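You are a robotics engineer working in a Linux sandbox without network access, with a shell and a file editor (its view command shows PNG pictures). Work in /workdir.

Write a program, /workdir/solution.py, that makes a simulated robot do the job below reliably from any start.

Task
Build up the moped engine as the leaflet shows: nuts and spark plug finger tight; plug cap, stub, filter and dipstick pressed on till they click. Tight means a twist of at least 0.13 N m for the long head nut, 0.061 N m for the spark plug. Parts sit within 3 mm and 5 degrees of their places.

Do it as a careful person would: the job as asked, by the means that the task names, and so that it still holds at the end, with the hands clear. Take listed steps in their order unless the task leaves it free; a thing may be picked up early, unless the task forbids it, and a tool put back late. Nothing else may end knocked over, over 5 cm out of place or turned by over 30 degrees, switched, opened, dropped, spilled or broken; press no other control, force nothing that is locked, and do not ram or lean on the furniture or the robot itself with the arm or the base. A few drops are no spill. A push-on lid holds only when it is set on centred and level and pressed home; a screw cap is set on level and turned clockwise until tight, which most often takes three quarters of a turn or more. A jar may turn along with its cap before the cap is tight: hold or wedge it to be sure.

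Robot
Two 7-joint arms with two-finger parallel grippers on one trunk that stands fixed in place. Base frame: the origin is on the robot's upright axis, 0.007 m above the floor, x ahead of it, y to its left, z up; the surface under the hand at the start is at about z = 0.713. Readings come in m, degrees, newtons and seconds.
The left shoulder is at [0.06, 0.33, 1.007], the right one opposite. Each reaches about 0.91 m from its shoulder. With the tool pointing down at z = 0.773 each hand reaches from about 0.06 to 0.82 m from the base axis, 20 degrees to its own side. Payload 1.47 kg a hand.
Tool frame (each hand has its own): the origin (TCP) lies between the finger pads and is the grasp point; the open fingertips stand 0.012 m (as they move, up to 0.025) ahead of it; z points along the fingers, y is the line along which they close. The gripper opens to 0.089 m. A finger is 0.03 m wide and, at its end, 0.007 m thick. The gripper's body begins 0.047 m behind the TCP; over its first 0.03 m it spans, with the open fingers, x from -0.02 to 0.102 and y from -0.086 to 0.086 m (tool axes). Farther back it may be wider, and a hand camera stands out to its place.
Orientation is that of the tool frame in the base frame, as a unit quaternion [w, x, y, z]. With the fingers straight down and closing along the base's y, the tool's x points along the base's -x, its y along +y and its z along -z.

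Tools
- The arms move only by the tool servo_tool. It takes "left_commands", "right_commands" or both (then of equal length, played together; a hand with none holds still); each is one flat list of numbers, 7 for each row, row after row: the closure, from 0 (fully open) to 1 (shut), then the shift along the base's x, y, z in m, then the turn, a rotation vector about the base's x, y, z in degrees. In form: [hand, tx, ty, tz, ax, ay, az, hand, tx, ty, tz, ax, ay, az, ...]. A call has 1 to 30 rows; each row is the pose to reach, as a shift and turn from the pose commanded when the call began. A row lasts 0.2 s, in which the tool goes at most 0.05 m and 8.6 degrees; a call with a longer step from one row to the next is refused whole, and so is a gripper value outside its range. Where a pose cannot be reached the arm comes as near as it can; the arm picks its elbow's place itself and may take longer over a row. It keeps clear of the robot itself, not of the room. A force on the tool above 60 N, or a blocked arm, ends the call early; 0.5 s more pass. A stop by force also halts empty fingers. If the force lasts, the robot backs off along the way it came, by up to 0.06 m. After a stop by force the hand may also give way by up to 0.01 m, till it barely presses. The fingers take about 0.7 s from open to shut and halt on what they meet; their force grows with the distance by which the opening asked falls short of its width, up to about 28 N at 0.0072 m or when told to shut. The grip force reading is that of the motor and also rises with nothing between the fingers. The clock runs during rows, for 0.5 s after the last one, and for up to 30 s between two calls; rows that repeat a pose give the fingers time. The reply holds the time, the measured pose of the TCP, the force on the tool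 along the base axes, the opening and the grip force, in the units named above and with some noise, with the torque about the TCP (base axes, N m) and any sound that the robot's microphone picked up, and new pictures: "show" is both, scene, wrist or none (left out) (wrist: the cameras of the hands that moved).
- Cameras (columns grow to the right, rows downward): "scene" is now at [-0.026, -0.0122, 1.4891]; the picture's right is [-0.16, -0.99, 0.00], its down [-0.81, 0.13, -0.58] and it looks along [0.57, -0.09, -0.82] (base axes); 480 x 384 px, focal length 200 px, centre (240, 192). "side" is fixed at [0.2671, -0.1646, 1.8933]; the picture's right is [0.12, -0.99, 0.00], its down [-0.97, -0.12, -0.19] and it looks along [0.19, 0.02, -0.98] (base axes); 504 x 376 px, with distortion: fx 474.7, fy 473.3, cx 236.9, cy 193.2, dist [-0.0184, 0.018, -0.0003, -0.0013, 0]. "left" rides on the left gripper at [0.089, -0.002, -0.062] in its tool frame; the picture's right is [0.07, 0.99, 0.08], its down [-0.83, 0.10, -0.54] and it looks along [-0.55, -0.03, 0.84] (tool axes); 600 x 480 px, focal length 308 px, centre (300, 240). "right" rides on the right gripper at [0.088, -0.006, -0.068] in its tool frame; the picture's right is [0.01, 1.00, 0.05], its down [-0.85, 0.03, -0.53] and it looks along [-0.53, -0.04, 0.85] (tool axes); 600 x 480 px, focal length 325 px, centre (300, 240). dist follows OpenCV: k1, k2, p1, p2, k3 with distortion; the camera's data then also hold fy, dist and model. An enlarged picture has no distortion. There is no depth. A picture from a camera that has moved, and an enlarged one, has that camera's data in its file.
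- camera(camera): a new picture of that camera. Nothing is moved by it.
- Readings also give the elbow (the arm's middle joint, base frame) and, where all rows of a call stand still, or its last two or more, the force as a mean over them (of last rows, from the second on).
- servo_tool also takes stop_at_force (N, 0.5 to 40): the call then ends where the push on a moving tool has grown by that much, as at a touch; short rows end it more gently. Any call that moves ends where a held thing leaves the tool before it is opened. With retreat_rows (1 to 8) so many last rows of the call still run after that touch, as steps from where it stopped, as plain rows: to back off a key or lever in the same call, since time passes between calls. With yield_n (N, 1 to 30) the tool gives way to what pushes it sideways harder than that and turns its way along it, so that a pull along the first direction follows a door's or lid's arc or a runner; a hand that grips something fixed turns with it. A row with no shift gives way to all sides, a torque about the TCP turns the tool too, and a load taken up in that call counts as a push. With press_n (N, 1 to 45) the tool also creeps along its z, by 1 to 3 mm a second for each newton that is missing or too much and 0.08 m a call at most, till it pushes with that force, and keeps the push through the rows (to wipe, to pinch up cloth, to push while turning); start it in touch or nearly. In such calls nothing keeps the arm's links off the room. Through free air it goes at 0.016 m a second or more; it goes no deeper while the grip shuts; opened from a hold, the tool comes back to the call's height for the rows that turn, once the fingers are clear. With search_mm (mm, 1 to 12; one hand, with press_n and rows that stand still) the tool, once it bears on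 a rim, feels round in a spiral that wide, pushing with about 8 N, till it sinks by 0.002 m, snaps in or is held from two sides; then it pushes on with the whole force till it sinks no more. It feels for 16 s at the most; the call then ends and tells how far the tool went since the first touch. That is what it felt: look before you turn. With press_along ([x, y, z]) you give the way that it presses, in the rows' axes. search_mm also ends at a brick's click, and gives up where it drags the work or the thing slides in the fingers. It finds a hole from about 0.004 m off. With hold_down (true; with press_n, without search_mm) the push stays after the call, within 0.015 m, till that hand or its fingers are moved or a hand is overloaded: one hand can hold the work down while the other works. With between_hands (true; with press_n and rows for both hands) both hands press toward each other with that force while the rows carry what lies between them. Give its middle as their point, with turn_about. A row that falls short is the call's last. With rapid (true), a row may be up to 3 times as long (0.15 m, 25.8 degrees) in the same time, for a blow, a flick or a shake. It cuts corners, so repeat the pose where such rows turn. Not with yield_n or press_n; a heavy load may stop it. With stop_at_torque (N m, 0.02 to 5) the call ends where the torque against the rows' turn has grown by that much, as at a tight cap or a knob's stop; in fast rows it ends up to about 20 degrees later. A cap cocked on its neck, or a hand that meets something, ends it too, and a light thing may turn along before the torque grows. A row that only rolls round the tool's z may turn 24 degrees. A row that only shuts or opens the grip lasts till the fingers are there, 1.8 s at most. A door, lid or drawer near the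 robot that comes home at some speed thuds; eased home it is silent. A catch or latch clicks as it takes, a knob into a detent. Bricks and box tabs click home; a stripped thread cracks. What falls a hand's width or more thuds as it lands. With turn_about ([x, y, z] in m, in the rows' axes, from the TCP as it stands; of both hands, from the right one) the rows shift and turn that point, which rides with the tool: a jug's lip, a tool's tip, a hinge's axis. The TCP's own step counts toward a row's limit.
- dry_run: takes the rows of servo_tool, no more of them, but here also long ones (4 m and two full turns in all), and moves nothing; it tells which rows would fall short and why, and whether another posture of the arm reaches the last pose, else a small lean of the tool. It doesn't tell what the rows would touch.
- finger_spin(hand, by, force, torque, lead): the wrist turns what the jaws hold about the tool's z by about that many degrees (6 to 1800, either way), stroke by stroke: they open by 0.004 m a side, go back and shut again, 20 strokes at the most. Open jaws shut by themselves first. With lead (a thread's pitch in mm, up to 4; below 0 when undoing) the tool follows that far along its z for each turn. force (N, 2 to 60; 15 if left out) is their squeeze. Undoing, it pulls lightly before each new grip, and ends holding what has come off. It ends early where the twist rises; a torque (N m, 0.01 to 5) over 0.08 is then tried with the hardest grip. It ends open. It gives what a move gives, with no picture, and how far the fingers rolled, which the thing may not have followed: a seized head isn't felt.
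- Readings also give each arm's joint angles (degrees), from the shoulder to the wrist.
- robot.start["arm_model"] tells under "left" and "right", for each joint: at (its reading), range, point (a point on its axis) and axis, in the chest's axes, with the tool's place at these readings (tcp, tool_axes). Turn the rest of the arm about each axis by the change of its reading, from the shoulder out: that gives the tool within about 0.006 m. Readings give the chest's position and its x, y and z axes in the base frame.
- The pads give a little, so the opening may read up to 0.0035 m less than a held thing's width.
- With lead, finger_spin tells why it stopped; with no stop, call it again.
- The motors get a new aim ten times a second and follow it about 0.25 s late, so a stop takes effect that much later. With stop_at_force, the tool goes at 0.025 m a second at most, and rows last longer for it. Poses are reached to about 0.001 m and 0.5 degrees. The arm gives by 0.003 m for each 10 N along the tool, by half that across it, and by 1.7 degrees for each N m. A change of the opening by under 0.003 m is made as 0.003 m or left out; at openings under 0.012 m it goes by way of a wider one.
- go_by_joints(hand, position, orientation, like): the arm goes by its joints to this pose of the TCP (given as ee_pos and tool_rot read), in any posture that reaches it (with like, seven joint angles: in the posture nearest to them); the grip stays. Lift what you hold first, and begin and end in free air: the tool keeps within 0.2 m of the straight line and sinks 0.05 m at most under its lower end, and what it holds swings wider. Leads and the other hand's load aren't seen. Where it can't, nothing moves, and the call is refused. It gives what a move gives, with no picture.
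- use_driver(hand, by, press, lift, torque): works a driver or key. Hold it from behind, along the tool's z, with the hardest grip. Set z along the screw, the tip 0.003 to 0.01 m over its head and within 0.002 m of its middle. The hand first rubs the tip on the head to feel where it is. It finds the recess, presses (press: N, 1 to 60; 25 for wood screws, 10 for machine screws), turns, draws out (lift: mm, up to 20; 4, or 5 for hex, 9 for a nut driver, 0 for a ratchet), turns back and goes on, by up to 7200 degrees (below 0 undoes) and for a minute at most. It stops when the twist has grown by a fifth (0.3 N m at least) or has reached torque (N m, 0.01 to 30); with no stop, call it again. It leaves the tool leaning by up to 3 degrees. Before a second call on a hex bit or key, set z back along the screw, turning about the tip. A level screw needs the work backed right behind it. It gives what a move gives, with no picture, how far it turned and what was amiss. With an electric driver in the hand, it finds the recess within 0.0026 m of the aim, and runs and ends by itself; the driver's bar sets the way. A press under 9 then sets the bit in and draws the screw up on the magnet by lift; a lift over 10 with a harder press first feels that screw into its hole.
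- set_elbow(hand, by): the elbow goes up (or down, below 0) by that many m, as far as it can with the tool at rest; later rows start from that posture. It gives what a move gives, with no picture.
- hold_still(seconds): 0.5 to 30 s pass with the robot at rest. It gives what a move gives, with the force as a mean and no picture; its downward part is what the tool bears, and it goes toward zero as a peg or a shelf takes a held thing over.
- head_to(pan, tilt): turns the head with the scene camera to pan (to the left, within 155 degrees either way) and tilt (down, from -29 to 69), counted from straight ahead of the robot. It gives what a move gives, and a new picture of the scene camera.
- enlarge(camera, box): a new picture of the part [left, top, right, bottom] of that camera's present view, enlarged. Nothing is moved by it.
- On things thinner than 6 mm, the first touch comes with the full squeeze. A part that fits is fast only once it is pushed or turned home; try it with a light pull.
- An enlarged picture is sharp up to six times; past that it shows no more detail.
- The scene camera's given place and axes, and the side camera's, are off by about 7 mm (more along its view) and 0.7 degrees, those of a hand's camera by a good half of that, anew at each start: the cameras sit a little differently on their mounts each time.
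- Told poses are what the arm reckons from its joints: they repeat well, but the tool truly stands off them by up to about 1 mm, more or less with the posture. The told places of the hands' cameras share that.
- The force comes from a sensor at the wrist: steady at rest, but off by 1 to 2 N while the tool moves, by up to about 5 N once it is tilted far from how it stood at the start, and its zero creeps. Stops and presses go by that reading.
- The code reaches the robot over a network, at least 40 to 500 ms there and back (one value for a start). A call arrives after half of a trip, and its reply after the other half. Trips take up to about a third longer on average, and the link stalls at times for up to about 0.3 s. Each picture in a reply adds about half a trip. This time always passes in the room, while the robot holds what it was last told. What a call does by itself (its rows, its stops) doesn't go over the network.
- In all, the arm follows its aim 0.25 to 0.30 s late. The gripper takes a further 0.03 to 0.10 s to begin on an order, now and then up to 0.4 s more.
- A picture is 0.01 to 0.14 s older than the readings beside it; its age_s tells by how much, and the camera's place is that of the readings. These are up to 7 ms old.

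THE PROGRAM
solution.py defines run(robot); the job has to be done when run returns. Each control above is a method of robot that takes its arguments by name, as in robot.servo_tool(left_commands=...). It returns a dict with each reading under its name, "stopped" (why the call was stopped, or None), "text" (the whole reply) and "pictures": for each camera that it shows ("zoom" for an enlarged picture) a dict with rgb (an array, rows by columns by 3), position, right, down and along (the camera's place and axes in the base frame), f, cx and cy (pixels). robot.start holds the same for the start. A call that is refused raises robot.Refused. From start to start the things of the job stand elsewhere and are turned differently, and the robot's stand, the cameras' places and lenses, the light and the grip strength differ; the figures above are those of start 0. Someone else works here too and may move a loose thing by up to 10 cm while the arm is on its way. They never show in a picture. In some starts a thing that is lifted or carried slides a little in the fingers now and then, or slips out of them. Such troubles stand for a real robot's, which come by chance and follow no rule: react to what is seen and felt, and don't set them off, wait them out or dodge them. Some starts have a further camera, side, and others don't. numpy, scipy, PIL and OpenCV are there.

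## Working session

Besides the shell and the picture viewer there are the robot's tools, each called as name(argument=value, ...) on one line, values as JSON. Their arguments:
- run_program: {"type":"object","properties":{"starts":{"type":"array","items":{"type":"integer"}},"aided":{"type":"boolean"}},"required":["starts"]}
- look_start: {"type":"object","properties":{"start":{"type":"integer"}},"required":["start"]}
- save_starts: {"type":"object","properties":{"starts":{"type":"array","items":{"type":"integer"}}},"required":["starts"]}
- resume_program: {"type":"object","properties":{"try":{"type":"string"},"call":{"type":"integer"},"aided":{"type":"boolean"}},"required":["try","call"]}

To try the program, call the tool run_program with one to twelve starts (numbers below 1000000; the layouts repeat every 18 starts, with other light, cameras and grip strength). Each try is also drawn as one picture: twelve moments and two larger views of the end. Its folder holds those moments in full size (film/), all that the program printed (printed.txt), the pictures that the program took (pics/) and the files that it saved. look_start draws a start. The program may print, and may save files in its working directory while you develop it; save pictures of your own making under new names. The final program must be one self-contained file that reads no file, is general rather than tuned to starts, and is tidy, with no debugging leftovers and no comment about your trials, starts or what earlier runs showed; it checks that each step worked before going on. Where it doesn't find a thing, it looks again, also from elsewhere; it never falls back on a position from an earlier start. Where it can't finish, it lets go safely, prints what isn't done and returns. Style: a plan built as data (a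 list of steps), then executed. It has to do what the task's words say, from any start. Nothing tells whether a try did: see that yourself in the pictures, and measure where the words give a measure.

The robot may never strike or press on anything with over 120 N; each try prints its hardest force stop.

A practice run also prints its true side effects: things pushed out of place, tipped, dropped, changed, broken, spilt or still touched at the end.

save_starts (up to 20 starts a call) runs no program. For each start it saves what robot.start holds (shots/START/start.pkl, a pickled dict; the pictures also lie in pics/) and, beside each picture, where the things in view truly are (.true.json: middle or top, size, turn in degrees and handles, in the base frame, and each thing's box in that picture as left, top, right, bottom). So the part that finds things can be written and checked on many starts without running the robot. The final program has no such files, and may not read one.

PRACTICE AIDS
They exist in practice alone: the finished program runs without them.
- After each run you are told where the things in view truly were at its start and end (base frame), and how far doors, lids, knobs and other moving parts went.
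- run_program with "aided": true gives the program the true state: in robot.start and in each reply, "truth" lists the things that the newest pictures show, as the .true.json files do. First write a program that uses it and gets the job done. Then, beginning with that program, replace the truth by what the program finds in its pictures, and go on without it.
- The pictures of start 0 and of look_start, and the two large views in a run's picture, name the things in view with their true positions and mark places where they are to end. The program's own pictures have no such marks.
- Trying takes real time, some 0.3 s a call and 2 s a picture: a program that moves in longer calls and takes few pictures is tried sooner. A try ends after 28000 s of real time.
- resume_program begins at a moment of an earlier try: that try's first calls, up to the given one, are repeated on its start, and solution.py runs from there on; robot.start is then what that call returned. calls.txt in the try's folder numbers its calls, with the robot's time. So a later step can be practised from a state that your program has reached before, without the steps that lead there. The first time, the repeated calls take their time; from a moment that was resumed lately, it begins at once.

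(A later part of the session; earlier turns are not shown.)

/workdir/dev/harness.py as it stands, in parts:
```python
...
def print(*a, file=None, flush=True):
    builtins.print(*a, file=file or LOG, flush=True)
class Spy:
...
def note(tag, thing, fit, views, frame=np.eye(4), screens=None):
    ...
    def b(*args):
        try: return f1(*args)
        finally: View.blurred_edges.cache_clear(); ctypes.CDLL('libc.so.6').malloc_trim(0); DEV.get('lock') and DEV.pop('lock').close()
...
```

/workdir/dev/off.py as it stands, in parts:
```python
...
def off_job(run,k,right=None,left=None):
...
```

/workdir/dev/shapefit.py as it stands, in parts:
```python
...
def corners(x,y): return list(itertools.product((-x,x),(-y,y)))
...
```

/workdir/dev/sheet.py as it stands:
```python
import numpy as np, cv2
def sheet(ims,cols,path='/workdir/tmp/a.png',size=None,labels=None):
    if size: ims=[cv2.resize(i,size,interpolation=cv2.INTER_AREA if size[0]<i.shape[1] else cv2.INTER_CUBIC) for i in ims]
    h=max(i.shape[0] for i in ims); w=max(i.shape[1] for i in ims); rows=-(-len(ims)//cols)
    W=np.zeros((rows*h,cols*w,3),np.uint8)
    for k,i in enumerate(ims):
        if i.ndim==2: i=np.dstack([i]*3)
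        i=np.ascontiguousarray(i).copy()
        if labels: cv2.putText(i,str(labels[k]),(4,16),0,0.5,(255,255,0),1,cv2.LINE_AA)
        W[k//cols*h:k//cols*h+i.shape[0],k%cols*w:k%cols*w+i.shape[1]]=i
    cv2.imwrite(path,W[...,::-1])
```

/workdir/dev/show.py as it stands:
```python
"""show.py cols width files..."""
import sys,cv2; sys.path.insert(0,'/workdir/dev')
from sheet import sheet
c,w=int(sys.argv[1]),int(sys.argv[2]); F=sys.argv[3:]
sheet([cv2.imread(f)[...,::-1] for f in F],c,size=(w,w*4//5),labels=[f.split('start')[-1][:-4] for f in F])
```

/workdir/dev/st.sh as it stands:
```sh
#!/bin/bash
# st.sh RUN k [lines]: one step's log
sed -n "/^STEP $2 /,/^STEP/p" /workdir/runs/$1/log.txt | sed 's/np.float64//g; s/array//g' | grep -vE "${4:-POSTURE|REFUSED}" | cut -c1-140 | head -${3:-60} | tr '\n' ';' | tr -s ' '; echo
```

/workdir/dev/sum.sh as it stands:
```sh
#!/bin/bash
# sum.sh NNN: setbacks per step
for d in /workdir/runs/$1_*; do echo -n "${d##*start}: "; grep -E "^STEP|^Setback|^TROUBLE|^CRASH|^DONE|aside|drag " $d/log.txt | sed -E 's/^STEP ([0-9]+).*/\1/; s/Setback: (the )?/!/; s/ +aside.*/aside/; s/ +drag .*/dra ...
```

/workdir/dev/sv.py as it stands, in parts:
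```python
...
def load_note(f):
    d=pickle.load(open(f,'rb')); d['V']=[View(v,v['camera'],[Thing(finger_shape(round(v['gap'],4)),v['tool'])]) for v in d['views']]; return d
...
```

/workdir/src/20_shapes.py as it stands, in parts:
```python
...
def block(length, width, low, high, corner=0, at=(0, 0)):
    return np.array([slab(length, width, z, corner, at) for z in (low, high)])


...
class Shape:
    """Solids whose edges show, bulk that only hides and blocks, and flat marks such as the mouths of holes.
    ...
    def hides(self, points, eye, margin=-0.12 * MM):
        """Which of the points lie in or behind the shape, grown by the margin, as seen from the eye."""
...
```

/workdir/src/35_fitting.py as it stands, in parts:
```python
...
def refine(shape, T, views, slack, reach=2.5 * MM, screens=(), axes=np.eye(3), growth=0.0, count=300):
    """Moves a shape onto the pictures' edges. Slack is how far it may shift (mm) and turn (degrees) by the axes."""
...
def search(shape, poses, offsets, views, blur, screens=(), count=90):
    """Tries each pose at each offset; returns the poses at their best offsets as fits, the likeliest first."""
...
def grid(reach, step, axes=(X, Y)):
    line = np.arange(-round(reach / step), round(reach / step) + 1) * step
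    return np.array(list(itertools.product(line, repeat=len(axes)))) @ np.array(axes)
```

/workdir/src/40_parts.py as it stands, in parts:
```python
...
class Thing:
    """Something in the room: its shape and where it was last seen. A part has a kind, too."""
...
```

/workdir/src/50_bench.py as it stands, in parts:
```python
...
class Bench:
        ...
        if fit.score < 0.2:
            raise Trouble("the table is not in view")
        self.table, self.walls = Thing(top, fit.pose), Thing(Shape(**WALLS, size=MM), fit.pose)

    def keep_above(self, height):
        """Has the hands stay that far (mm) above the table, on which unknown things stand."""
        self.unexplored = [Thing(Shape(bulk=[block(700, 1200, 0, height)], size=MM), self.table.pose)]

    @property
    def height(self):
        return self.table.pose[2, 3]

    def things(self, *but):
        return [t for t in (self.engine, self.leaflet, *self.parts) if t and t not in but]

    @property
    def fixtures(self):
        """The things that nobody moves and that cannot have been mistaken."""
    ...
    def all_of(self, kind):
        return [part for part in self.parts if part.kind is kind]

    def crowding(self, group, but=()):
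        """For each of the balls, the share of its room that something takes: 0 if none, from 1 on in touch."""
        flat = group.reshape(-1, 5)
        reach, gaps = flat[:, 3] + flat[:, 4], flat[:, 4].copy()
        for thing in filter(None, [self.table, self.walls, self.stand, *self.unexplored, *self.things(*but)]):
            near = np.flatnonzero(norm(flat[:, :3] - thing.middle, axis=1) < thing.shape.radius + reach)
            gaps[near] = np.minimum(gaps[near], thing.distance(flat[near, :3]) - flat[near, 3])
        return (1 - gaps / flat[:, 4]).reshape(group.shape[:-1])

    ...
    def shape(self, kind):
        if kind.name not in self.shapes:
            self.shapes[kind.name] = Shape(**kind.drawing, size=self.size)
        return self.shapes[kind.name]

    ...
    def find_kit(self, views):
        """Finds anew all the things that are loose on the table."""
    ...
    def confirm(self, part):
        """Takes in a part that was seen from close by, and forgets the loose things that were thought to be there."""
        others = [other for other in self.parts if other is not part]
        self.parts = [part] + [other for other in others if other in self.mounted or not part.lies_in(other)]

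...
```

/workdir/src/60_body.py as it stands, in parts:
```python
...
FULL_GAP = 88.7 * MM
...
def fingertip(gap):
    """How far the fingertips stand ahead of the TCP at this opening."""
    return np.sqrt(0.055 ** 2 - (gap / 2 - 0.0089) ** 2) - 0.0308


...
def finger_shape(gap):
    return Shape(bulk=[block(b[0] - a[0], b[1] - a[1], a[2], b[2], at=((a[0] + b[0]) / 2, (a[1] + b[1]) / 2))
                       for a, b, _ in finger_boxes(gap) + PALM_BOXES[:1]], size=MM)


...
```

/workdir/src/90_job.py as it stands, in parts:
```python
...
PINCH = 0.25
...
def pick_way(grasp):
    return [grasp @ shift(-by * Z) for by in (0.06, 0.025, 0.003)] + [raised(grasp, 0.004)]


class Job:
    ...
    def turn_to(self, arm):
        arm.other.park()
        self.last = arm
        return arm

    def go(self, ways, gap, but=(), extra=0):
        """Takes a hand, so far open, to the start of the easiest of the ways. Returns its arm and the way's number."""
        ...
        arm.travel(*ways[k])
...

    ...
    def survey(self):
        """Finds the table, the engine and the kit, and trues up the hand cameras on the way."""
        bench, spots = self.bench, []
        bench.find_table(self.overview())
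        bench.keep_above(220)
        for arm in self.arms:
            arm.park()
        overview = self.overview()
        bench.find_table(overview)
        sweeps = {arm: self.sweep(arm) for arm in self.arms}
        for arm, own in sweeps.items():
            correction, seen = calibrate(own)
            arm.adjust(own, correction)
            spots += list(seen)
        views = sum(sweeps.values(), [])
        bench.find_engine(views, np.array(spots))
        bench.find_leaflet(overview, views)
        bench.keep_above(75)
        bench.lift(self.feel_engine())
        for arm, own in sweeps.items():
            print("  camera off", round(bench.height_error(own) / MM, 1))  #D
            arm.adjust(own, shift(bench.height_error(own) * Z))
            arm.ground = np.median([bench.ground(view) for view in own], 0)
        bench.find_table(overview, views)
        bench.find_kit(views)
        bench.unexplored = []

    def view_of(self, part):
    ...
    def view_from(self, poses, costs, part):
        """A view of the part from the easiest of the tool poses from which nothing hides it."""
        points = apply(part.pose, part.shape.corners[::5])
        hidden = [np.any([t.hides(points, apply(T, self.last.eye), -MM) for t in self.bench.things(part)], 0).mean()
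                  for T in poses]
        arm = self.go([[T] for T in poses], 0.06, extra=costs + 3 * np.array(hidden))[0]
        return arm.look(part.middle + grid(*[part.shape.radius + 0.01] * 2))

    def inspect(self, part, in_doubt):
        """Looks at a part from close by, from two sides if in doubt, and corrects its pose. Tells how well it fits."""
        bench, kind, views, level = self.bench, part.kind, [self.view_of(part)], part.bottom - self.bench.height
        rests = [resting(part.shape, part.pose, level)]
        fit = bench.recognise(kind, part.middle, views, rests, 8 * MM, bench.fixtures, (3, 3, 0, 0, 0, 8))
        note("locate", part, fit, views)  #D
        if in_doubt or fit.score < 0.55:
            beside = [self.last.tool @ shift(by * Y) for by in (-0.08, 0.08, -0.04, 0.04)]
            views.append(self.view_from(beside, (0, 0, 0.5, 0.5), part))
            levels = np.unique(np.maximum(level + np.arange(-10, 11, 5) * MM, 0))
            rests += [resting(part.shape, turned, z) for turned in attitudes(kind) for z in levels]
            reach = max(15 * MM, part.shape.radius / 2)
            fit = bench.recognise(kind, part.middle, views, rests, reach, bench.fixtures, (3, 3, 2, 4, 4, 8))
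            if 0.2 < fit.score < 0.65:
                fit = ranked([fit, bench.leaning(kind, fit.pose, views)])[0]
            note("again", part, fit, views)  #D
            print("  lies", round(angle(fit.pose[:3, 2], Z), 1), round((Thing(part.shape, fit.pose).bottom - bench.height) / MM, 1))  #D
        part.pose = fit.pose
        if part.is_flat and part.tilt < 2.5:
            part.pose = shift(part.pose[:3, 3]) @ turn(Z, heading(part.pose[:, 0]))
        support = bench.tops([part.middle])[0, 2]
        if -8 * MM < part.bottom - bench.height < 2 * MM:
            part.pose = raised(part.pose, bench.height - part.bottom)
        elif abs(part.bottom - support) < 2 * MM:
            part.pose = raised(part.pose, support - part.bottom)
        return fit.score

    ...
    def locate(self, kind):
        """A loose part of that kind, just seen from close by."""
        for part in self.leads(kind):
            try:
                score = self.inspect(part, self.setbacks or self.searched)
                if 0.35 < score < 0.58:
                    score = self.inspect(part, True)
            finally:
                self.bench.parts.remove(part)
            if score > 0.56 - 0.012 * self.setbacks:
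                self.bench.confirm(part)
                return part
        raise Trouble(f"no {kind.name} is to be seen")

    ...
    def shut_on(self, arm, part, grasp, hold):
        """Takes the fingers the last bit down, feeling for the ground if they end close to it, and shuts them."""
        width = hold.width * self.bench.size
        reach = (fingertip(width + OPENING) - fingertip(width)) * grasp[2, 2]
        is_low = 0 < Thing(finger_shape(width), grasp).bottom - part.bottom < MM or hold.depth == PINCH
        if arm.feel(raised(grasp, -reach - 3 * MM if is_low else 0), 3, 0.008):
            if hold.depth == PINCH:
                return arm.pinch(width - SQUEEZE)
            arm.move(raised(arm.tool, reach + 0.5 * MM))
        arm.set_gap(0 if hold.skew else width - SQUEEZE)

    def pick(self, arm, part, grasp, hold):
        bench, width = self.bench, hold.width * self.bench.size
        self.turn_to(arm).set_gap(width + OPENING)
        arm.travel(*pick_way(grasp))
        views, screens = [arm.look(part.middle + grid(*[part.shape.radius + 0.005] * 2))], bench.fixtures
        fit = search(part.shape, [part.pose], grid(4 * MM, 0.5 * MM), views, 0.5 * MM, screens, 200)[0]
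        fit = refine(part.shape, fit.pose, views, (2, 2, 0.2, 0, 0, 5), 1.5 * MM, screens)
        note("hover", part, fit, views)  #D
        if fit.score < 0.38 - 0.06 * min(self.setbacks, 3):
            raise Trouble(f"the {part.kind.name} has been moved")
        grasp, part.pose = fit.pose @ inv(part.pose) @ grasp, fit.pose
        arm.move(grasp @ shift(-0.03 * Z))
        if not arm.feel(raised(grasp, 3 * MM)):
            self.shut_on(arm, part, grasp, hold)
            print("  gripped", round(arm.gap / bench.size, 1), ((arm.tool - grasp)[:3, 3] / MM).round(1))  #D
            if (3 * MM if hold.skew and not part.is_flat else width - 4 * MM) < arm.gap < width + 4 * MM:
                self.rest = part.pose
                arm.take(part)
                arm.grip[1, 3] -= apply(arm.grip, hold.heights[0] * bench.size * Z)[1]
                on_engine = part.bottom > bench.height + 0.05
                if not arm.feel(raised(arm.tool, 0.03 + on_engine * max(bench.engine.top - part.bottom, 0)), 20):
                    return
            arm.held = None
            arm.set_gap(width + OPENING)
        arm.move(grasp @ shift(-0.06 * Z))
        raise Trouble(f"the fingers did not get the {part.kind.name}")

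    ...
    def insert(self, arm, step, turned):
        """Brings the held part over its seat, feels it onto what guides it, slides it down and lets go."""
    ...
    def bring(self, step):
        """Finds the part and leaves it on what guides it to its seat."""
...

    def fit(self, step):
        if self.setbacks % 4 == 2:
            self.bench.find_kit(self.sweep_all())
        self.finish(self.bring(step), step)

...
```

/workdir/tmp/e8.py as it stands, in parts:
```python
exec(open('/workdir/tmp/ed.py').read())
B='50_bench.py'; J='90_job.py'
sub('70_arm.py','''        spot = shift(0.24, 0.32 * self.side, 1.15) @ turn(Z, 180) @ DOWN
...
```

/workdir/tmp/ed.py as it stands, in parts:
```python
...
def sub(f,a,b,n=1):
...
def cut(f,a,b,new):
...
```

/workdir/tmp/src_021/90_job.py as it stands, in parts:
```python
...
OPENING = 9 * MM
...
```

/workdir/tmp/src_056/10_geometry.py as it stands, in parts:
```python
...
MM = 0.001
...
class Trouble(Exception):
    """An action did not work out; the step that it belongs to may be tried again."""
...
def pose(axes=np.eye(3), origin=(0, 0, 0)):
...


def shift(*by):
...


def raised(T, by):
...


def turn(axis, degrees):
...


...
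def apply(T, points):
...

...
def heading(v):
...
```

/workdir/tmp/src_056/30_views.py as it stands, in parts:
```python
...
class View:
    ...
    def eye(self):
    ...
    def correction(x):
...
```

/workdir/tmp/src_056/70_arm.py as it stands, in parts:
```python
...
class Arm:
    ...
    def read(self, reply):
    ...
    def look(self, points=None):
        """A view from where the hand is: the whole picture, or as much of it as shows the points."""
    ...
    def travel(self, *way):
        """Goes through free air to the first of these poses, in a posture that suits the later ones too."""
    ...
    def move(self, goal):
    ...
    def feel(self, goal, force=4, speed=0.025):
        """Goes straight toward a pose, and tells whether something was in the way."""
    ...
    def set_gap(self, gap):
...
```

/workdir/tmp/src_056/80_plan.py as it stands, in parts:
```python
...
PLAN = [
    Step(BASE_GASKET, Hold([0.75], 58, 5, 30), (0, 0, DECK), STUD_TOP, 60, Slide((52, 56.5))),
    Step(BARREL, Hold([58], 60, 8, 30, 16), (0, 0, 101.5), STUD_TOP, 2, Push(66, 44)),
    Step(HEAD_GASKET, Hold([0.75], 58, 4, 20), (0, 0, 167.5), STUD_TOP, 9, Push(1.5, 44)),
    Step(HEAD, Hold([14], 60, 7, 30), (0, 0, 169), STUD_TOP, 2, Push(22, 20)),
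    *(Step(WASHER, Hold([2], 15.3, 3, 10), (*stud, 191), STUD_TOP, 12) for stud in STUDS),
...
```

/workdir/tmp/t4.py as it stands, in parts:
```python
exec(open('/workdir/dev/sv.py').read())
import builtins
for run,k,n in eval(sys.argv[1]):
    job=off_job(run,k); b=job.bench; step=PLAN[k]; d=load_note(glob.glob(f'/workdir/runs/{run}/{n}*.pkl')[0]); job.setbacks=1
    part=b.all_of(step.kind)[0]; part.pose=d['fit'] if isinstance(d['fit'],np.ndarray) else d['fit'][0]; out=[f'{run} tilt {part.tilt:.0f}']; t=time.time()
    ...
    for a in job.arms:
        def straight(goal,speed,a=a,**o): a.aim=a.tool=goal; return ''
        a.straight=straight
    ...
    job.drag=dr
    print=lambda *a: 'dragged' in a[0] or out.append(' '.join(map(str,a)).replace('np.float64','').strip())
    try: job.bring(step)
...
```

```bash
cd /workdir; bash dev/sum.sh 057 | sed 's/!dropped\./D/g; s/ is to be seen//g'
```

```text
200: 3 !cylinder head has been moved. 4 D 5 D 8 aside D aside !fingers did not get the head nut. aside D 9 D aside D aside 12 aside D aside !fingers did not get the spark plug. aside !fingers did not get the spark plug. aside 13 aside !plug cap has been moved. aside !plug cap has been moved. aside !plug cap has been moved. aside D 14 D aside D 2xaside 15 D 16 D aside DONE 
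202: 4 D !fingers did not get the washer. 5 D 8 D !there is no room for a hand. aside D aside 9 D !fingers did not get the head nut. aside 3x!fingers did not get the head nut. aside 2x!fingers did not get the head nut. TROUBLE gave up [([0.728, -0.097, 0.725], 90), ([0.525, -0.163, 0.725], 90), ([0.667, -0.348, 0.725], 90), ([0.745, -0.185, 0.725], 90)] 12 D 13 aside D 14 D aside D aside 15 6x!no dipstick. TROUBLE gave up [] 16 D aside DONE 
205: 1 !cylinder barrel slipped out. 4 D 5 D 8 D aside !fingers did not get the head nut. aside D 9 D aside D drag aside 12 aside D aside 13 aside D 14 D aside D aside 15 aside D aside 16 D !no air filter. aside !air filter slipped out. 2xaside DONE 
209: 1 !cylinder barrel has been moved. drag 4 D 5 D 8 aside 2xD aside 9 D aside D aside 12 D aside 13 aside D aside 14 2xD 15 D aside 16 D aside DONE 
211: 4 D 2x!fingers did not get the washer. 5 D !washer slipped out. !fingers did not get the washer. 8 aside 2xD aside 9 D !head nut slipped out. aside D 12 aside D aside 13 D 14 D aside D 15 D aside 16 D aside DONE 
213: 4 D 4x!washer is not on its seat. !washer slipped out. TROUBLE gave up [([0.508, 0.384, 0.715], 0), ([0.377, -0.277, 0.723], 0), ([0.348, -0.356, 0.731], 0), ([0.334, -0.4, 0.731], 0)] 5 D !washer slipped out. 8 aside D aside D aside 9 D aside D aside 12 D 13 D aside 14 D aside D 2xaside !intake stub slipped out. 15 D 16 D aside DONE 
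```

```bash
cd /workdir && F="POSTURE|REFUSED|_locate|_grip|_engine"; bash dev/st.sh 057_start202 9 60 $F | cut -c1-2200; bash dev/st.sh 057_start213 4 60 $F; bash dev/st.sh 057_start200 12 45 $F;  bash dev/st.sh 057_start211 4 35 $F; bash dev/st.sh 057_start200 13 30 $F; bash dev/st.sh 057_start209 1 30 $F
```

```text
STEP 9 head nut call 509 t 972.5 real 1084; plan 0 ((1.1), 'right', 54, 36, ([-12., -0., 16.])); n0518_092_hover 0.72 [-0.9 0.1 0. ] ; [521] row 4 (right hand): F; gripped 15.0 [-0. -0. -0.5]; [526] heard: thud; DROPPED 123 [ 0.635 -0.17 0.136];Setback: dropped.; n0534_094_again 0.05 [-9.3 0.2 -1.5] ; lies 83.8 1.2; leads [((0.23), ([ 0.743, -0.172, 0.72 ])), ((0.22), ([ 0.4 , -0.316, 0.72 ])), ((0.22), ([0.512, 0.142, 0.72 ]))]; n0551_096_again 0.79 [ 3.8 -12.6 -5.8] ; lies 89.6 0.5; plan 0 ((1.05), 'right', 54, 36, ([-12., -0., 16.])); n0554_097_hover 0.77 [-0. -0.4 0. ] ; [556] row 6 (right hand): F;Setback: the fingers did not get the head nut.; n0602_099_again 0.82 [ 1.9 -0.2 -4.7] ; lies 90.1 0.3; plan 0 ((1.29), 'right', 54, 36, ([-12., -0., 12.])); aside 90 0 0.32 right 10; n0605_100_hover 0.81 [-0.3 0.3 -0. ] ; [607] row 6 (right hand): F;Setback: the fingers did not get the head nut.; n0614_102_again 0.81 [ 0.4 -0.2 0.2] ; lies 89.8 0.2; plan 0 ((1.17), 'right', 54, 36, ([-12., -0., 12.])); n0618_103_hover 0.76 [ 0. -0.3 0.1] ; [620] row 6 (right hand): F;Setback: the fingers did not get the head nut.; n0628_105_again 0.77 [-0.1 0.2 -0.2] ; lies 89.5 -0.2; plan 0 ((1.07), 'right', 54, 36, ([-12., 0., 16.])); n0631_106_hover 0.77 [-0.1 -0.3 0. ] ; [633] row 6 (right hand): F;Setback: the fingers did not get the head nut.; n0641_108_again 0.76 [0.6 0.5 0.7] ; lies 90.1 0.8; plan 0 ((1.07), 'right', 54, 36, ([-12., -0., 16.])); aside 90 0 0.28 right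 10; n0644_109_hover 0.82 [-0.2 0.3 -0. ] ; [646] row 6 (right hand): F;Setback: the fingers did not get the head nut.; n0691_111_again 0.80 [ 13.7 -11.5 -4.6] ; lies 89.5 0.3; plan 0 ((1.25), 'right', 42, 48, ([-11., -0., 14.])); n0695_112_hover 0.77 [-0.2 -0.1 0.1] ; [697] row 6 (right hand): F;Setback: the fingers did not get the head nut.;TROUBLE gave up [([0.728, -0.097, 0.725], 90), ([0.525, -0.163, 0.725], 90), ([0.667, -0.348, 0.725], 90), ([0.745, -0.185, 0.725], 90)];STEP 12 spark plug call 699 t 1377.1 real 1511;
STEP 4 washer call 183 t 409.3 real 483; plan 0 ((0.41), 'right', 10, 10, ([ 3., 3., 11.])); n0190_038_hover 0.53 [-0.1 -0.1 0.1] ; gripped 14.7 [-0.5 -0.4 -0. ]; [197] heard: thud; DROPPED 26 [ 0.391 -0.279 0.223];Setback: dropped.; n0203_040_again 0.55 [-14.5 1.4 8.1] ; lies 4.9 7.5; n0209_042_again 0.59 [-3.4 12.6 7.3] ; lies 4.8 14.8; plan 0 ((0.25), 'right', 14, 10, ([-4., -6., 12.])); n0212_043_hover 0.65 [ 0.9 1.1 -0.1] ; gripped 14.1 [ 0.3 -0.2 0.8]; [223] row 4 (right hand): the held thing left the tool | heard: thud; n0227_047_after 0.00 [-0.7 0.1 -3.2] 0.2;Setback: the washer is not on its seat.; n0231_049_after 0.00 [-0.1 0. -1. ] 0.1;Setback: the washer is not on its seat.; n0236_051_after 0.00 [ 0.3 0.2 -4.3] 0.1;Setback: the washer is not on its seat.; n0240_053_after 0.00 [ 0.3 0.1 -4.3] 0.1;Setback: the washer is not on its seat.; n0248_055_again 0.00 [11.7 11.8 0.8] ; lies 87.1 207.6; leads [((0.77), ([ 0.373, -0.085, 0.714])), ((0.63), ([ 0.593, -0.486, 0.714])), ((0.49), ([ 0.486, -0.341, 0.714]))]; n0267_057_again 0.68 [ 0.1 0.5 -0.1] ; lies 3.5 -0.5; plan 0 ((0.27), 'left', 11, 10, ([ 5., -5., 12.])); n0272_058_hover 0.77 [-0.3 -0.1 0.1] ; gripped 15.5 [-0.2 -0.3 0.5]; [279] stopped (left hand): the held thing left the tool | heard: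 thud;Setback: the washer slipped out.;TROUBLE gave up [([0.508, 0.384, 0.715], 0), ([0.377, -0.277, 0.723], 0), ([0.348, -0.356, 0.731], 0), ([0.334, -0.4, 0.731], 0)];STEP 5 washer call 281 t 600.5 real 678;
STEP 12 spark plug call 609 t 1312.0 real 1454; plan 0 ((2.06), 'left', 20, 75, ([-6., 0., 46.])); aside 95 0 0.25 left 0; n0617_110_hover 0.63 [ 0.2 -0.1 -0.1] ; [620] row 4 (left hand): F; gripped 11.8 [ 0.5 0.1 -0.6]; [626] heard: thud; DROPPED 136 [ 0.332 -0.119 0.155];Setback: dropped.; n0632_113_again 0.17 [ 8.5 1.8 -3.5] ; lies 101.7 -2.3; leads [((0.35), ([ 0.348, -0.134, 0.737])), ((0.25), ([ 0.193, -0.338, 0.737])), ((0.23), ([0.307, 0.534, 0.737]))]; n0651_115_again 0.63 [-1.3 0.1 -0.7] ; lies 95.2 -0.7; plan 0 None; aside 95 90 0.18 right 10; n0654_116_hover 0.54 [ 1.2 -0.1 -0.2] ; [656] row 6 (right hand): F;Setback: the fingers did not get the spark plug.; n0704_118_again 0.63 [0.6 0.4 0.1] ; lies 95.3 0.1; plan 0 None; aside 95 0 0.66 right 42; n0708_119_hover 0.61 [-0.3 -0.2 -0.1] ; gripped 12.6 [0.7 1. 1.5];Setback: the fingers did not get the spark plug.; n0720_121_again 0.67 [-1.1 4. -0.1] ; lies 94.6 -0.3; plan 0 None; aside 95 0 0.25 left 10; n0724_122_hover 0.61 [ 1.2 0.6 -0.1] ; gripped 21.3 [ 0.2 -0.3 0.7]; [734] row 18 (left hand): F; n0742_126_again 0.72 [ 0.6 -0.7 -0.6] ; lies 95.0 -0.5; plan 0 ((1.24), 'left', 42, 53, ([-9., -0., 44.])); n0745_127_hover 0.68 [ 0.4 -0.2 -0.1] ; [748] row 4 (left hand): F; gripped 11.8 [ 0. -0.2 -0.8]; [758] row 7 (left hand): F; low -3.5 felt [0.1 0.6 3.8]; n0765_132_after 0.55 [ 0. -0. 4.] 0.1; [768] fingers rolled: 1070.0 | strokes: 7; [769] TIGHT | fingers rolled: 290.0 | strokes: 4; spun [-2. -0.5 -6.8];
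STEP 4 washer call 180 t 415.7 real 482; plan 0 ((0.11), 'left', 10, 10, ([-3., -5., 11.])); n0187_038_hover 0.56 [-0.3 0.2 0. ] ; gripped 14.5 [-0.1 0.1 0.4]; [194] heard: thud; DROPPED 165 [ 0.507 -0.082 0.166];Setback: dropped.; n0201_040_again 0.78 [-4.7 -9.1 5.1] ; lies 6.1 4.4; plan 0 ((0.21), 'left', 15, 10, ([ 7., -2., 11.])); n0206_041_hover 0.66 [0. 0.2 0. ] ; [208] row 3 (left hand): F;Setback: the fingers did not get the washer.; n0257_043_again 0.75 [1. 0. 0.1] ; lies 2.9 15.1; plan 0 ((0.21), 'right', 12, 10, ([-8., 2., 12.])); n0261_044_hover 0.67 [ 0.7 -0.2 -0.1] ; gripped 1.7 [0.9 0.4 2.3];Setback: the fingers did not get the washer.; n0275_046_again 0.80 [ -8. -15.4 -0.7] ; lies 2.2 14.7; plan 0 ((0.22), 'right', 12, 10, ([ 2., -8., 12.])); n0278_047_hover 0.82 [-0.1 0.4 0. ] ; gripped 14.5 [-0.3 -0.4 -3.1]; [290] row 3 (right hand): F; low 12.0 felt [-0.2 -0. 15.7]; [292] row 2 (right hand): SANK | went: [-0.0009, -0.0013, -0.003]; searched [-1.2 -1.1 12.7]; n0295_052_after 0.82 [ 0.5 -0.5 1.3] 0.1;STEP 5 washer call 295 t 667.2 real 767;
STEP 13 plug cap call 772 t 1750.2 real 1957; plan 0 None; aside 90 -60 0.44 left 0; n0780_136_hover 0.23 [-1.1 0.6 -0.1] ;Setback: the plug cap has been moved.; n0787_138_again 0.91 [-0.3 -1.1 0.3] ; lies 90.7 0.1; plan 0 None; aside 91 -60 0.39 left 0; n0791_139_hover 0.24 [-1.2 1.6 -0.1] ;Setback: the plug cap has been moved.; n0839_141_again 0.66 [-2. -1.2 -3.6] ; lies 88.3 -4.3; plan 0 None; aside 88 -60 0.4 left 0; n0843_142_hover 0.25 [-0.1 0. -0.1] ;Setback: the plug cap has been moved.; n0849_144_again 0.91 [1.1 0.8 0.5] ; lies 91.4 1.0; plan 0 None; aside 91 -60 0.32 left 0; n0852_145_hover 0.22 [-1.7 -0. -0. ] ; gripped 45.4 [0.3 0.3 0.3]; DROPPED 46 [0.659 0.072 0.101];Setback: dropped.; n0866_148_again 0.57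 [-0.3 -9.6 10.5] ; lies 0.4 -1.3; n0873_150_again 0.82 [1.3 0.9 1.3] ; lies 0.3 1.3; plan 0 ((0.3), 'left', 0, 0, ([ 0., -0., 24.]));
STEP 1 cylinder barrel call 90 t 223.1 real 379; plan 0 ((0.11), 'left', 0, 0, ([-0., -0., 53.])); n0102_011_hover 0.11 [-2.1 -0.6 0.1] ;Setback: the cylinder barrel has been moved.; n0110_013_again 0.12 [ 26.4 -11.5 -0.9] ; lies 92.3 -2.2; leads [((0.93), ([0.495, 0.162, 0.72 ])), ((0.3), ([0.359, 0.562, 0.72 ])), ((0.29), ([0.772, 0.521, 0.72 ]))]; n0127_015_again 0.96 [-0.8 0.1 -0. ] ; lies 0.1 -0.1; plan 0 None; drag (30, 0) [-0. 50.]; [133] row 27 (left hand): F; n0141_017_again 0.96 [-0.9 0.9 0.1] ; lies 0.1 0.1; plan 0 ((0.08), 'left', 0, 0, ([ 0., 0., 53.])); n0144_018_hover 0.93 [-0.9 0.2 0.2] ; gripped 59.9 [-0.1 -0.1 0.2]; [156] row 30 (left hand): F; low -3.5 felt [0.1 0.6 0.3]; n0162_023_after 0.88 [ 0.4 -0.1 -0.1] 0.3; [163] row 30 (left hand): F; eased [ 0.1 -0.4 -0.2]; n0166_025_after 0.88 [ 0.5 -0.1 -0.1] 0.3;STEP 2 copper head gasket call 166 t 406.9 real 580;
```

```bash
cd /workdir && R=runs/057_start; python dev/show.py 4 420 ${R}202/n0602*.jpg ${R}202/n0605*.jpg ${R}202/n0618*.jpg ${R}202/n0691*.jpg ${R}211/n0201*.jpg ${R}211/n0206*.jpg ${R}211/n0261*.jpg ${R}211/n0278*.jpg ${R}200/n0654*.jpg ${R}200/n0708*.jpg ${R}200/n0780*.jpg ${R}200/n0787*.jpg; grep -E "^(556|607|620) " ${R}202/spy.txt | cut -c1-420
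```

```text
556 1060.5 servo_tool {'stop_at_force': 4, 'right_commands': ([0.7399, 0.002, 0.024, -0.0145, -0.1318, -0.0233, 0.0333], 6)} -> {'ee_pos': [0.7444, -0.2101, 0.7562], 'tool_rot': [-0.309, 0.655, 0.603, 0.334], 'wrist_force': [0.2, -0.3, -0.8], 'torque': [0.15, 0.03, -0.01], 'finger_gap': 0.0227, 'grasp_force': 0.1, 'joint angles': [-6.8, 65.9, 3.8, 61.7, 56.7, 67.9, -121.0]} {'stopped': "stopped in row 6 (right hand):
607 1183.6 servo_tool {'stop_at_force': 4, 'right_commands': ([0.7399, 0.0004, 0.0052, -0.0269, -0.0277, -0.0336, 0.0473], 6)} -> {'ee_pos': [0.7467, -0.1916, 0.7563], 'tool_rot': [-0.06, 0.733, 0.675, 0.062], 'wrist_force': [-0.3, 0.3, -0.3], 'torque': [0.02, -0.01, -0.02], 'finger_gap': 0.0227, 'grasp_force': 0.2, 'joint angles': [7.5, 60.4, 2.1, 60.3, 9.4, 57.5, -81.7]} {'stopped': "stopped in row 6 (right hand): 
620 1204.6 servo_tool {'stop_at_force': 4, 'right_commands': ([0.7399, 0.0024, 0.0243, -0.0147, 0.0015, 0.0418, -0.0651], 6)} -> {'ee_pos': [0.7449, -0.2059, 0.7552], 'tool_rot': [-0.305, 0.659, 0.6, 0.337], 'wrist_force': [-0.1, -0.1, -1.0], 'torque': [0.14, -0.01, -0.06], 'finger_gap': 0.0227, 'grasp_force': 0.0, 'joint angles': [-6.5, 65.2, 4.2, 63.1, 57.1, 66.2, -121.0]} {'stopped': "stopped in row 6 (right hand)
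```

View /workdir/tmp/a.png

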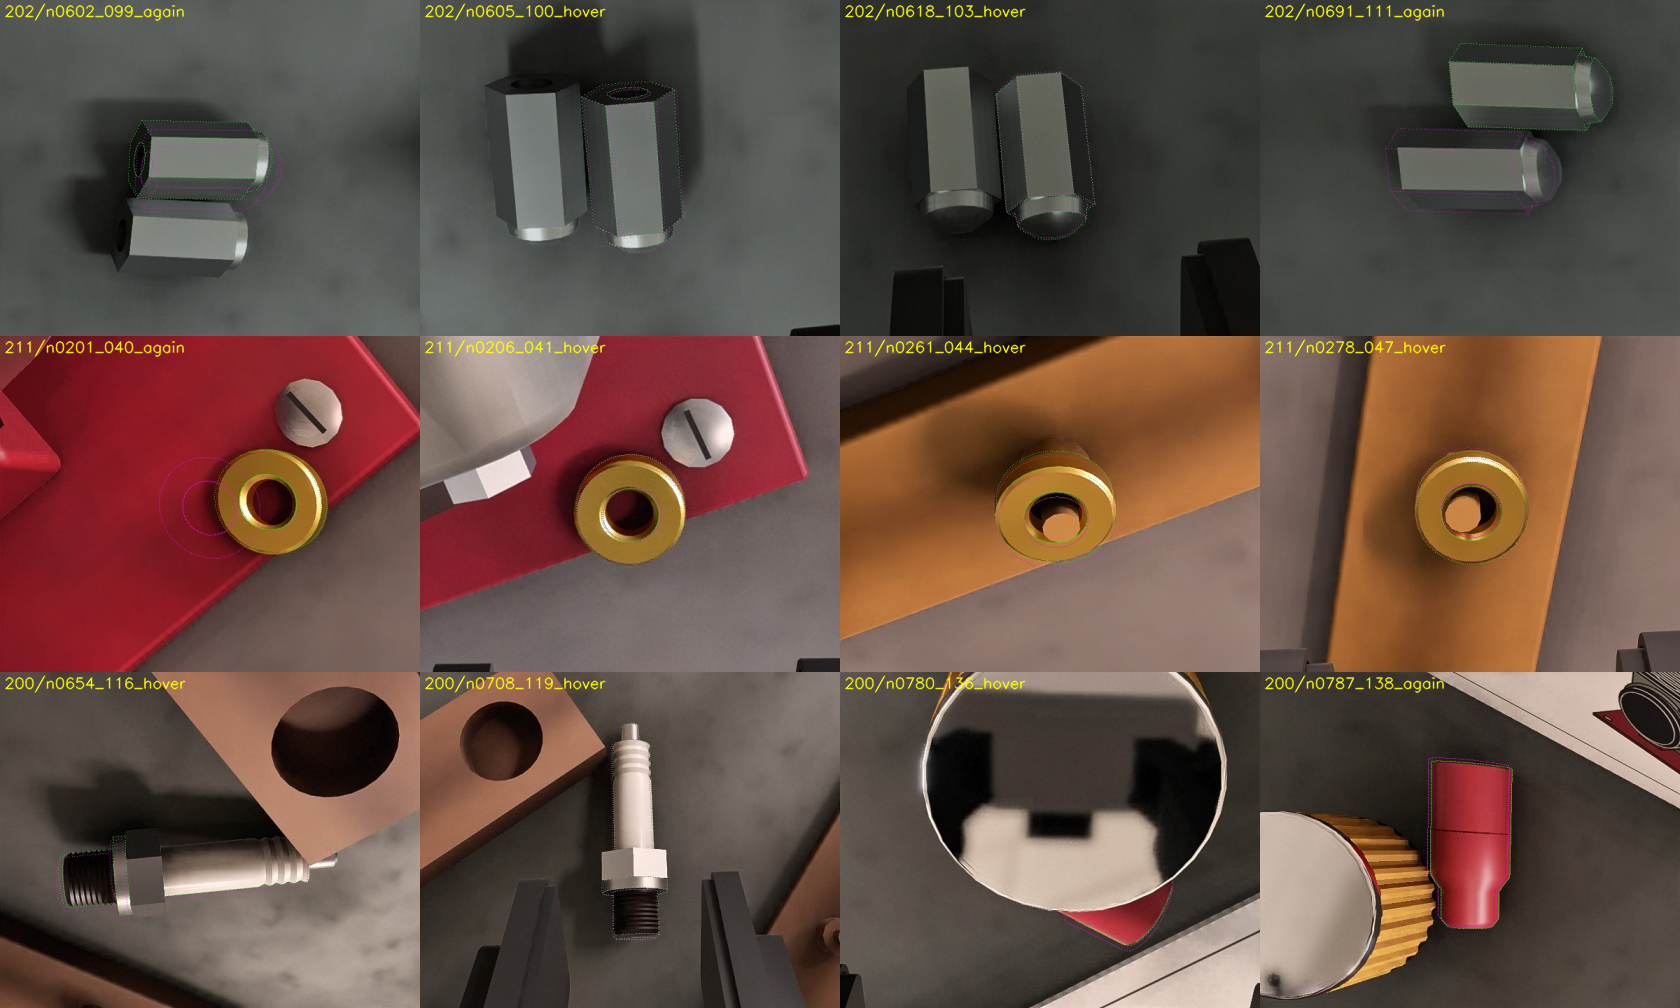

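```bash
cd /workdir && export OMP_NUM_THREADS=1 && cat > dev/moved.py <<'E'
import pickle,glob,sys,numpy as np
for run in sys.argv[1:]:
    last={}
    for f in sorted(glob.glob(f'/workdir/runs/{run}/n*.pkl')):
        d=pickle.load(open(f,'rb'))
        for t in d['truth'] or []:
            if any(w in t['name'] for w in('block','board','rest','leaflet')):
                p=np.r_[t.get('centre',t.get('top')),t.get('yaw',0)]
                o=last.get(t['name'])
                if o is not None and (np.linalg.norm(p[:3]-o[0][:3])>0.006 or abs(p[3]-o[0][3])>5): print(run[-3:],t['name'],o[1],'->',f.split('/')[-1][:5],d['kind'],(p-o[0]).round(3))
                last[t['name']]=p,f.split('/')[-1][:5]
E
python dev/moved.py $(ls runs | grep ^057)
```

```text
(no output)
```

```bash
cd /workdir && export OMP_NUM_THREADS=1 && python - <<'E'
import cv2,glob,sys,numpy as np
sys.path.insert(0,'dev'); from sheet import sheet
F=sorted(glob.glob('runs/057_start205/film/*')); ims=[cv2.imread(f)[...,::-1] for f in F]; print(ims[0].shape,[f.split('/')[-1] for f in F])
h,w=ims[0].shape[:2]
sheet([im[int(.25*h):int(.65*h),int(.35*w):int(.85*w)] for im in ims[:12]],4,size=(420,300),labels=[f.split('/')[-1] for f in F])
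E
grep ^STEP runs/057_start205/log.txt | cut -d' ' -f2- | sed 's/real.*//' | tr '\n' ';'
```

```text
(400, 640, 3) ['00_0s.png', '01_44s.png', '02_163s.png', '03_260s.png', '04_410s.png', '05_783s.png', '06_989s.png', '07_1358s.png', '08_1699s.png', '09_2088s.png', '10_2849s.png', '11_3122s.png']
0 base gasket call 52 t 114.1 ;1 cylinder barrel call 91 t 226.7 ;2 copper head gasket call 139 t 327.2 ;3 cylinder head call 170 t 395.5 ;4 washer call 200 t 460.7 ;5 washer call 245 t 546.9 ;8 head nut call 288 t 621.3 ;9 head nut call 458 t 1013.0 ;12 spark plug call 616 t 1352.5 ;13 plug cap call 705 t 1618.0 ;14 intake stub call 761 t 1748.6 ;15 dipstick call 908 t 2080.2 ;16 air filter call 1003 t 2281.2 ;
```

View /workdir/tmp/a.png

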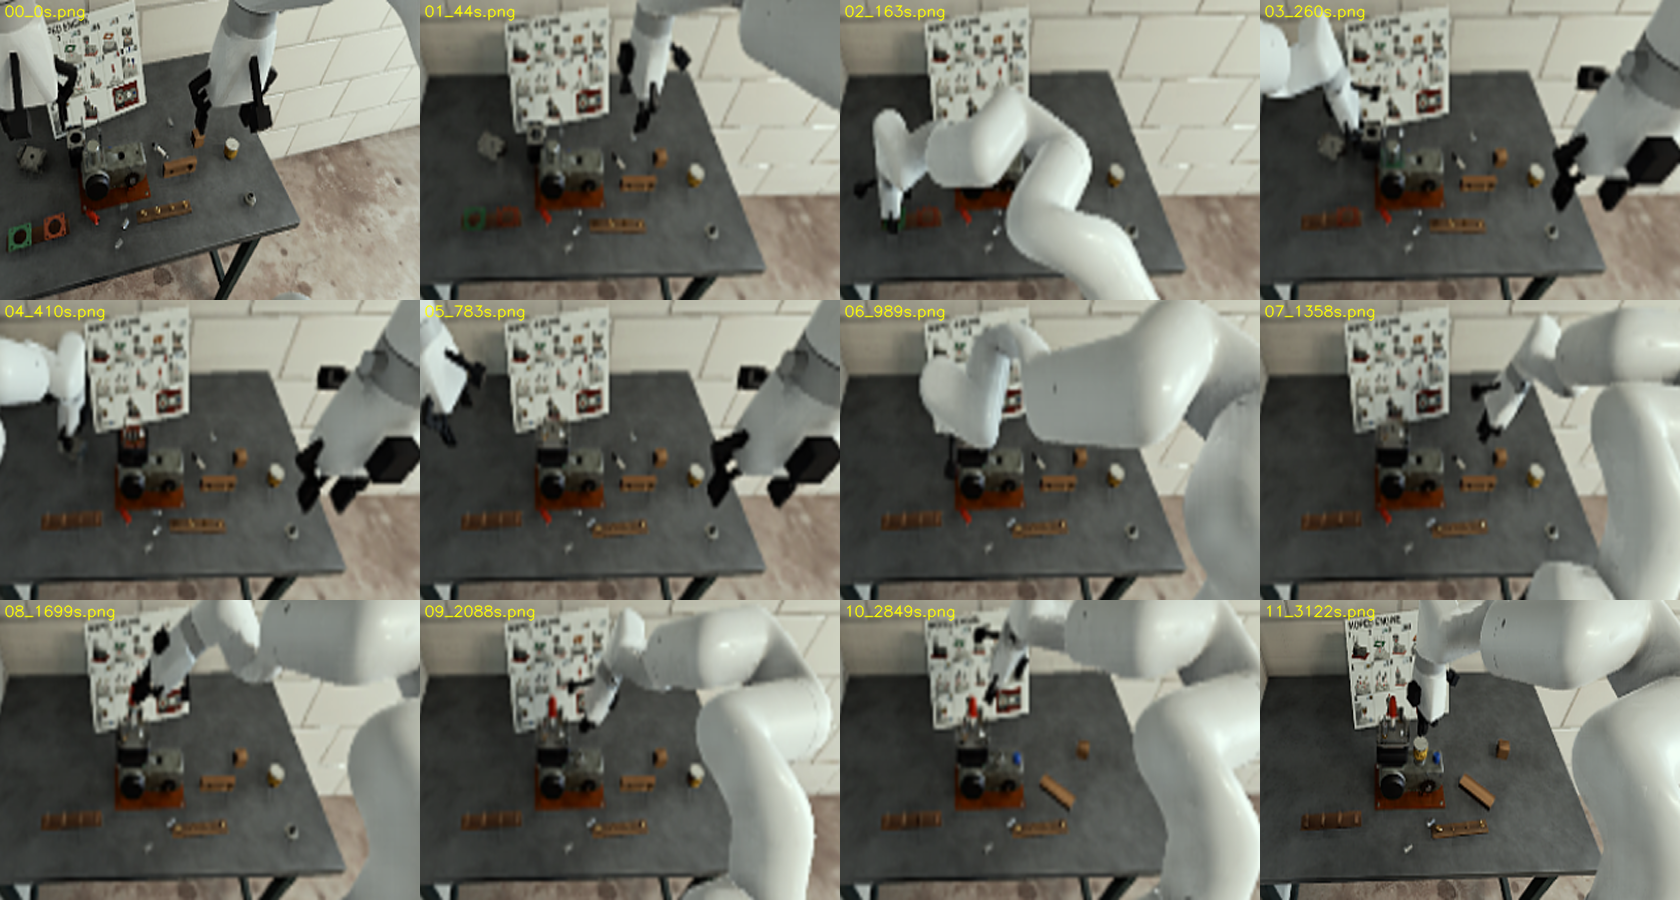

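```bash
cd /workdir && export OMP_NUM_THREADS=1 && cat > tmp/e1.py <<'E'
exec(open('/workdir/tmp/ed.py').read())
cut('90_job.py','    def pick(self','            print("  gripped"','''    def sight_part(self, arm, part):
        """Corrects the pose of the part that the hand is over, unless something hides it. Returns the correction."""
        view, screens = arm.look(part.middle + grid(*[part.shape.radius + 0.005] * 2)), self.bench.fixtures
        fit = search(part.shape, [part.pose], grid(4 * MM, 0.5 * MM), [view], 0.5 * MM, screens, 200)[0]
        fit = refine(part.shape, fit.pose, [view], (2, 2, 0.2, 0, 0, 5), 1.5 * MM, screens)
        note("hover", part, fit, [view])  #D
        if fit.score > 0.38 - 0.06 * min(self.setbacks, 3):
            correction, part.pose = fit.pose @ inv(part.pose), fit.pose
            return correction
        if self.bench.hidden_share(part, view.eye) > 0.5:
            return np.eye(4)
        raise Trouble(f"the {part.kind.name} has been moved")

    def pick(self, arm, part, grasp, hold):
        bench, width = self.bench, hold.width * self.bench.size
        self.turn_to(arm).set_gap(width + OPENING)
        arm.travel(*pick_way(grasp))
        grasp = self.sight_part(arm, part) @ grasp
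        arm.move(grasp @ shift(-0.03 * Z))
        if arm.feel(raised(grasp, 3 * MM)):
            bench.keep_off(apply(grasp, [(0, y, fingertip(width)) for y in np.multiply((-1, 1), width / 2 + OPENING)]))
        else:
            self.shut_on(arm, part, grasp, hold)
''')
sub('90_job.py','''        points = apply(part.pose, part.shape.corners[::5])
        hidden = [np.any([t.hides(points, apply(T, self.last.eye), -MM) for t in self.bench.things(part)], 0).mean()
                  for T in poses]
        arm = self.go([[T] for T in poses], 0.06, extra=costs + 3 * np.array(hidden))[0]
''','''        hidden = np.array([self.bench.hidden_share(part, apply(T, self.last.eye)) for T in poses])
        arm = self.go([[T] for T in poses], 0.06, extra=costs + 3 * hidden)[0]
''')
sub('50_bench.py','''    def crowding(self''','''    def hidden_share(self, part, eye):
        points = apply(part.pose, part.shape.corners[::5])
        return np.any([thing.hides(points, eye, -MM) for thing in self.things(part)], 0).mean()

    def crowding(self''')
sub('50_bench.py','''    @property
    def height(self):''','''    def keep_off(self, spots):
        """Has the hands stay off these spots, at one of which they have met something unseen."""
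        self.unexplored += [Thing(Shape(bulk=[block(8, 8, -12, 0)], size=MM), shift(spot)) for spot in spots]

    @property
    def height(self):''')
sub('90_job.py','''        if self.setbacks % 4 == 2:
''','''        if self.setbacks % 4 == 0:
            self.bench.unexplored = []
        elif self.setbacks % 4 == 2:
''')
sub('90_job.py','''        bench.find_kit(views)
        bench.unexplored = []
''','''        bench.find_kit(views)
''')
sub('90_job.py','''    def fit(self, step):
''','''    def fit(self, step):
        """Does a step. As setbacks add up, what was felt is forgotten and what was seen is looked for anew."""
''')
sub('90_job.py','is_low = 0 < Thing(finger_shape(width), grasp).bottom - part.bottom < MM or hold.depth == PINCH','is_low = -0.5 * MM < Thing(finger_shape(width), grasp).bottom - part.bottom < MM or hold.depth == PINCH')
sub('90_job.py','if part.is_flat and part.tilt < 2.5:','if part.tilt < max(2.5, np.degrees(1.2 * MM / part.shape.radius)):')
E
python tmp/e1.py; grep -n "def heading" -A3 src/10_geometry.py
```

```text
66:def heading(v):
67-    return np.degrees(np.arctan2(v[1], v[0]))
68-
69-
```

```bash
cd /workdir && export OMP_NUM_THREADS=1 && grep -n "keep_off\|hidden_share\|unexplored\|1.2 \* MM / part" src/*.py | cut -c1-150 && cat > tmp/e1.py <<'E'
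exec(open('/workdir/tmp/ed.py').read())
sub('90_job.py','part.pose = shift(part.pose[:3, 3]) @ turn(Z, heading(part.pose[:, 0]))','part.pose = shift(part.middle) @ turn(Z, heading(part.pose[:, 0])) @ shift(-part.shape.middle)')
E
python tmp/e1.py; sed -i "s/def straight(goal,speed,a=a,\*\*o): a.aim=a.tool=goal; return ''/def straight(goal,speed,a=a,**o): a.aim=a.tool=goal; a.gap=(1-a.closure)*FULL_GAP; return ''/" tmp/t4.py; python tmp/t4.py "[('056_start33',3,'n0332')]"
cat > tmp/q.py <<'E'
exec(open('/workdir/dev/sv.py').read())
import builtins
for run,k,n in [('057_start202',9,'n0602'),('057_start211',4,'n0201'),('057_start200',12,'n0651')]:
    job=off_job(run,10 if k==12 else k); b=job.bench; step=PLAN[k]; d=load_note(glob.glob(f'/workdir/runs/{run}/{n}*.pkl')[0]); job.setbacks=1
    part=b.all_of(step.kind)[-1]; part.pose=d['fit'][0]; b.confirm(part); out=[run]
    job.locate=lambda kind: part; job.sight_part=lambda a,p: np.eye(4)
    for a in job.arms:
        def straight(goal,speed,a=a,**o): a.aim=a.tool=goal; a.gap=(1-a.closure)*FULL_GAP; return 'F' if o.get('stop_at_force')==4 else ''
        a.straight=straight
    print=lambda *a: out.append(' '.join(map(str,a)).replace('np.float64','').strip()[:40])
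    for _ in range(4):
        try: job.bring(step)
        except Trouble as e: out.append(str(e)[:22])
    builtins.print('; '.join(out),flush=True)
E
python tmp/q.py
```

```text
src/50_bench.py:58:        self.parts, self.mounted, self.unexplored, self.shapes, self.sightings = [], [], [], {}, {}
src/50_bench.py:78:        self.unexplored = [Thing(Shape(bulk=[block(700, 1200, 0, height)], size=MM), self.table.pose)]
src/50_bench.py:80:    def keep_off(self, spots):
src/50_bench.py:82:        self.unexplored += [Thing(Shape(bulk=[block(8, 8, -12, 0)], size=MM), shift(spot)) for spot in spots]
src/50_bench.py:99:    def hidden_share(self, part, eye):
src/50_bench.py:107:        for thing in filter(None, [self.table, self.walls, self.stand, *self.unexplored, *self.things(*but)]):
src/90_job.py:126:        hidden = np.array([self.bench.hidden_share(part, apply(T, self.last.eye)) for T in poses])
src/90_job.py:148:        if part.tilt < max(2.5, np.degrees(1.2 * MM / part.shape.radius)):
src/90_job.py:272:        if self.bench.hidden_share(part, view.eye) > 0.5:
src/90_job.py:283:            bench.keep_off(apply(grasp, [(0, y, fingertip(width)) for y in np.multiply((-1, 1), width / 2 + OPENING)]))
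src/90_job.py:624:            self.bench.unexplored = []
056_start33 tilt 1; plan 0 None; drag (60, -25) [-32. -38.]; plan 0 ((0.45), 'left', 10, 10, array([ 0.,  0., 14.])); picked 3
057_start202; plan 0 ((1.09), 'right', 54, 36, array([; the fingers did not ge; plan 0 None; aside 90 90 0.18 right 10; the fingers did not ge; plan 0 None; aside 90 90 0.22 right 10; the fingers did not ge; plan 0 None; aside 90 90 0.22 right 10; the fingers did not ge
057_start211; plan 0 ((0.2), 'left', 16, 10, array([ 6; the fingers did not ge; plan 0 ((0.43), 'left', 16, 10, array([ ; the fingers did not ge; plan 0 ((0.43), 'left', 16, 10, array([ ; the fingers did not ge; plan 0 ((0.43), 'left', 16, 10, array([ ; the fingers did not ge
057_start200; plan 0 None; aside 95 90 0.17 left 10; the fingers did not ge; plan 0 None; aside 95 90 0.19 left 10; the fingers did not ge; plan 0 None; aside 95 90 0.08 left 10; the fingers did not ge; plan 0 None; aside 95 90 0.11 right 10; the fingers did not ge
```

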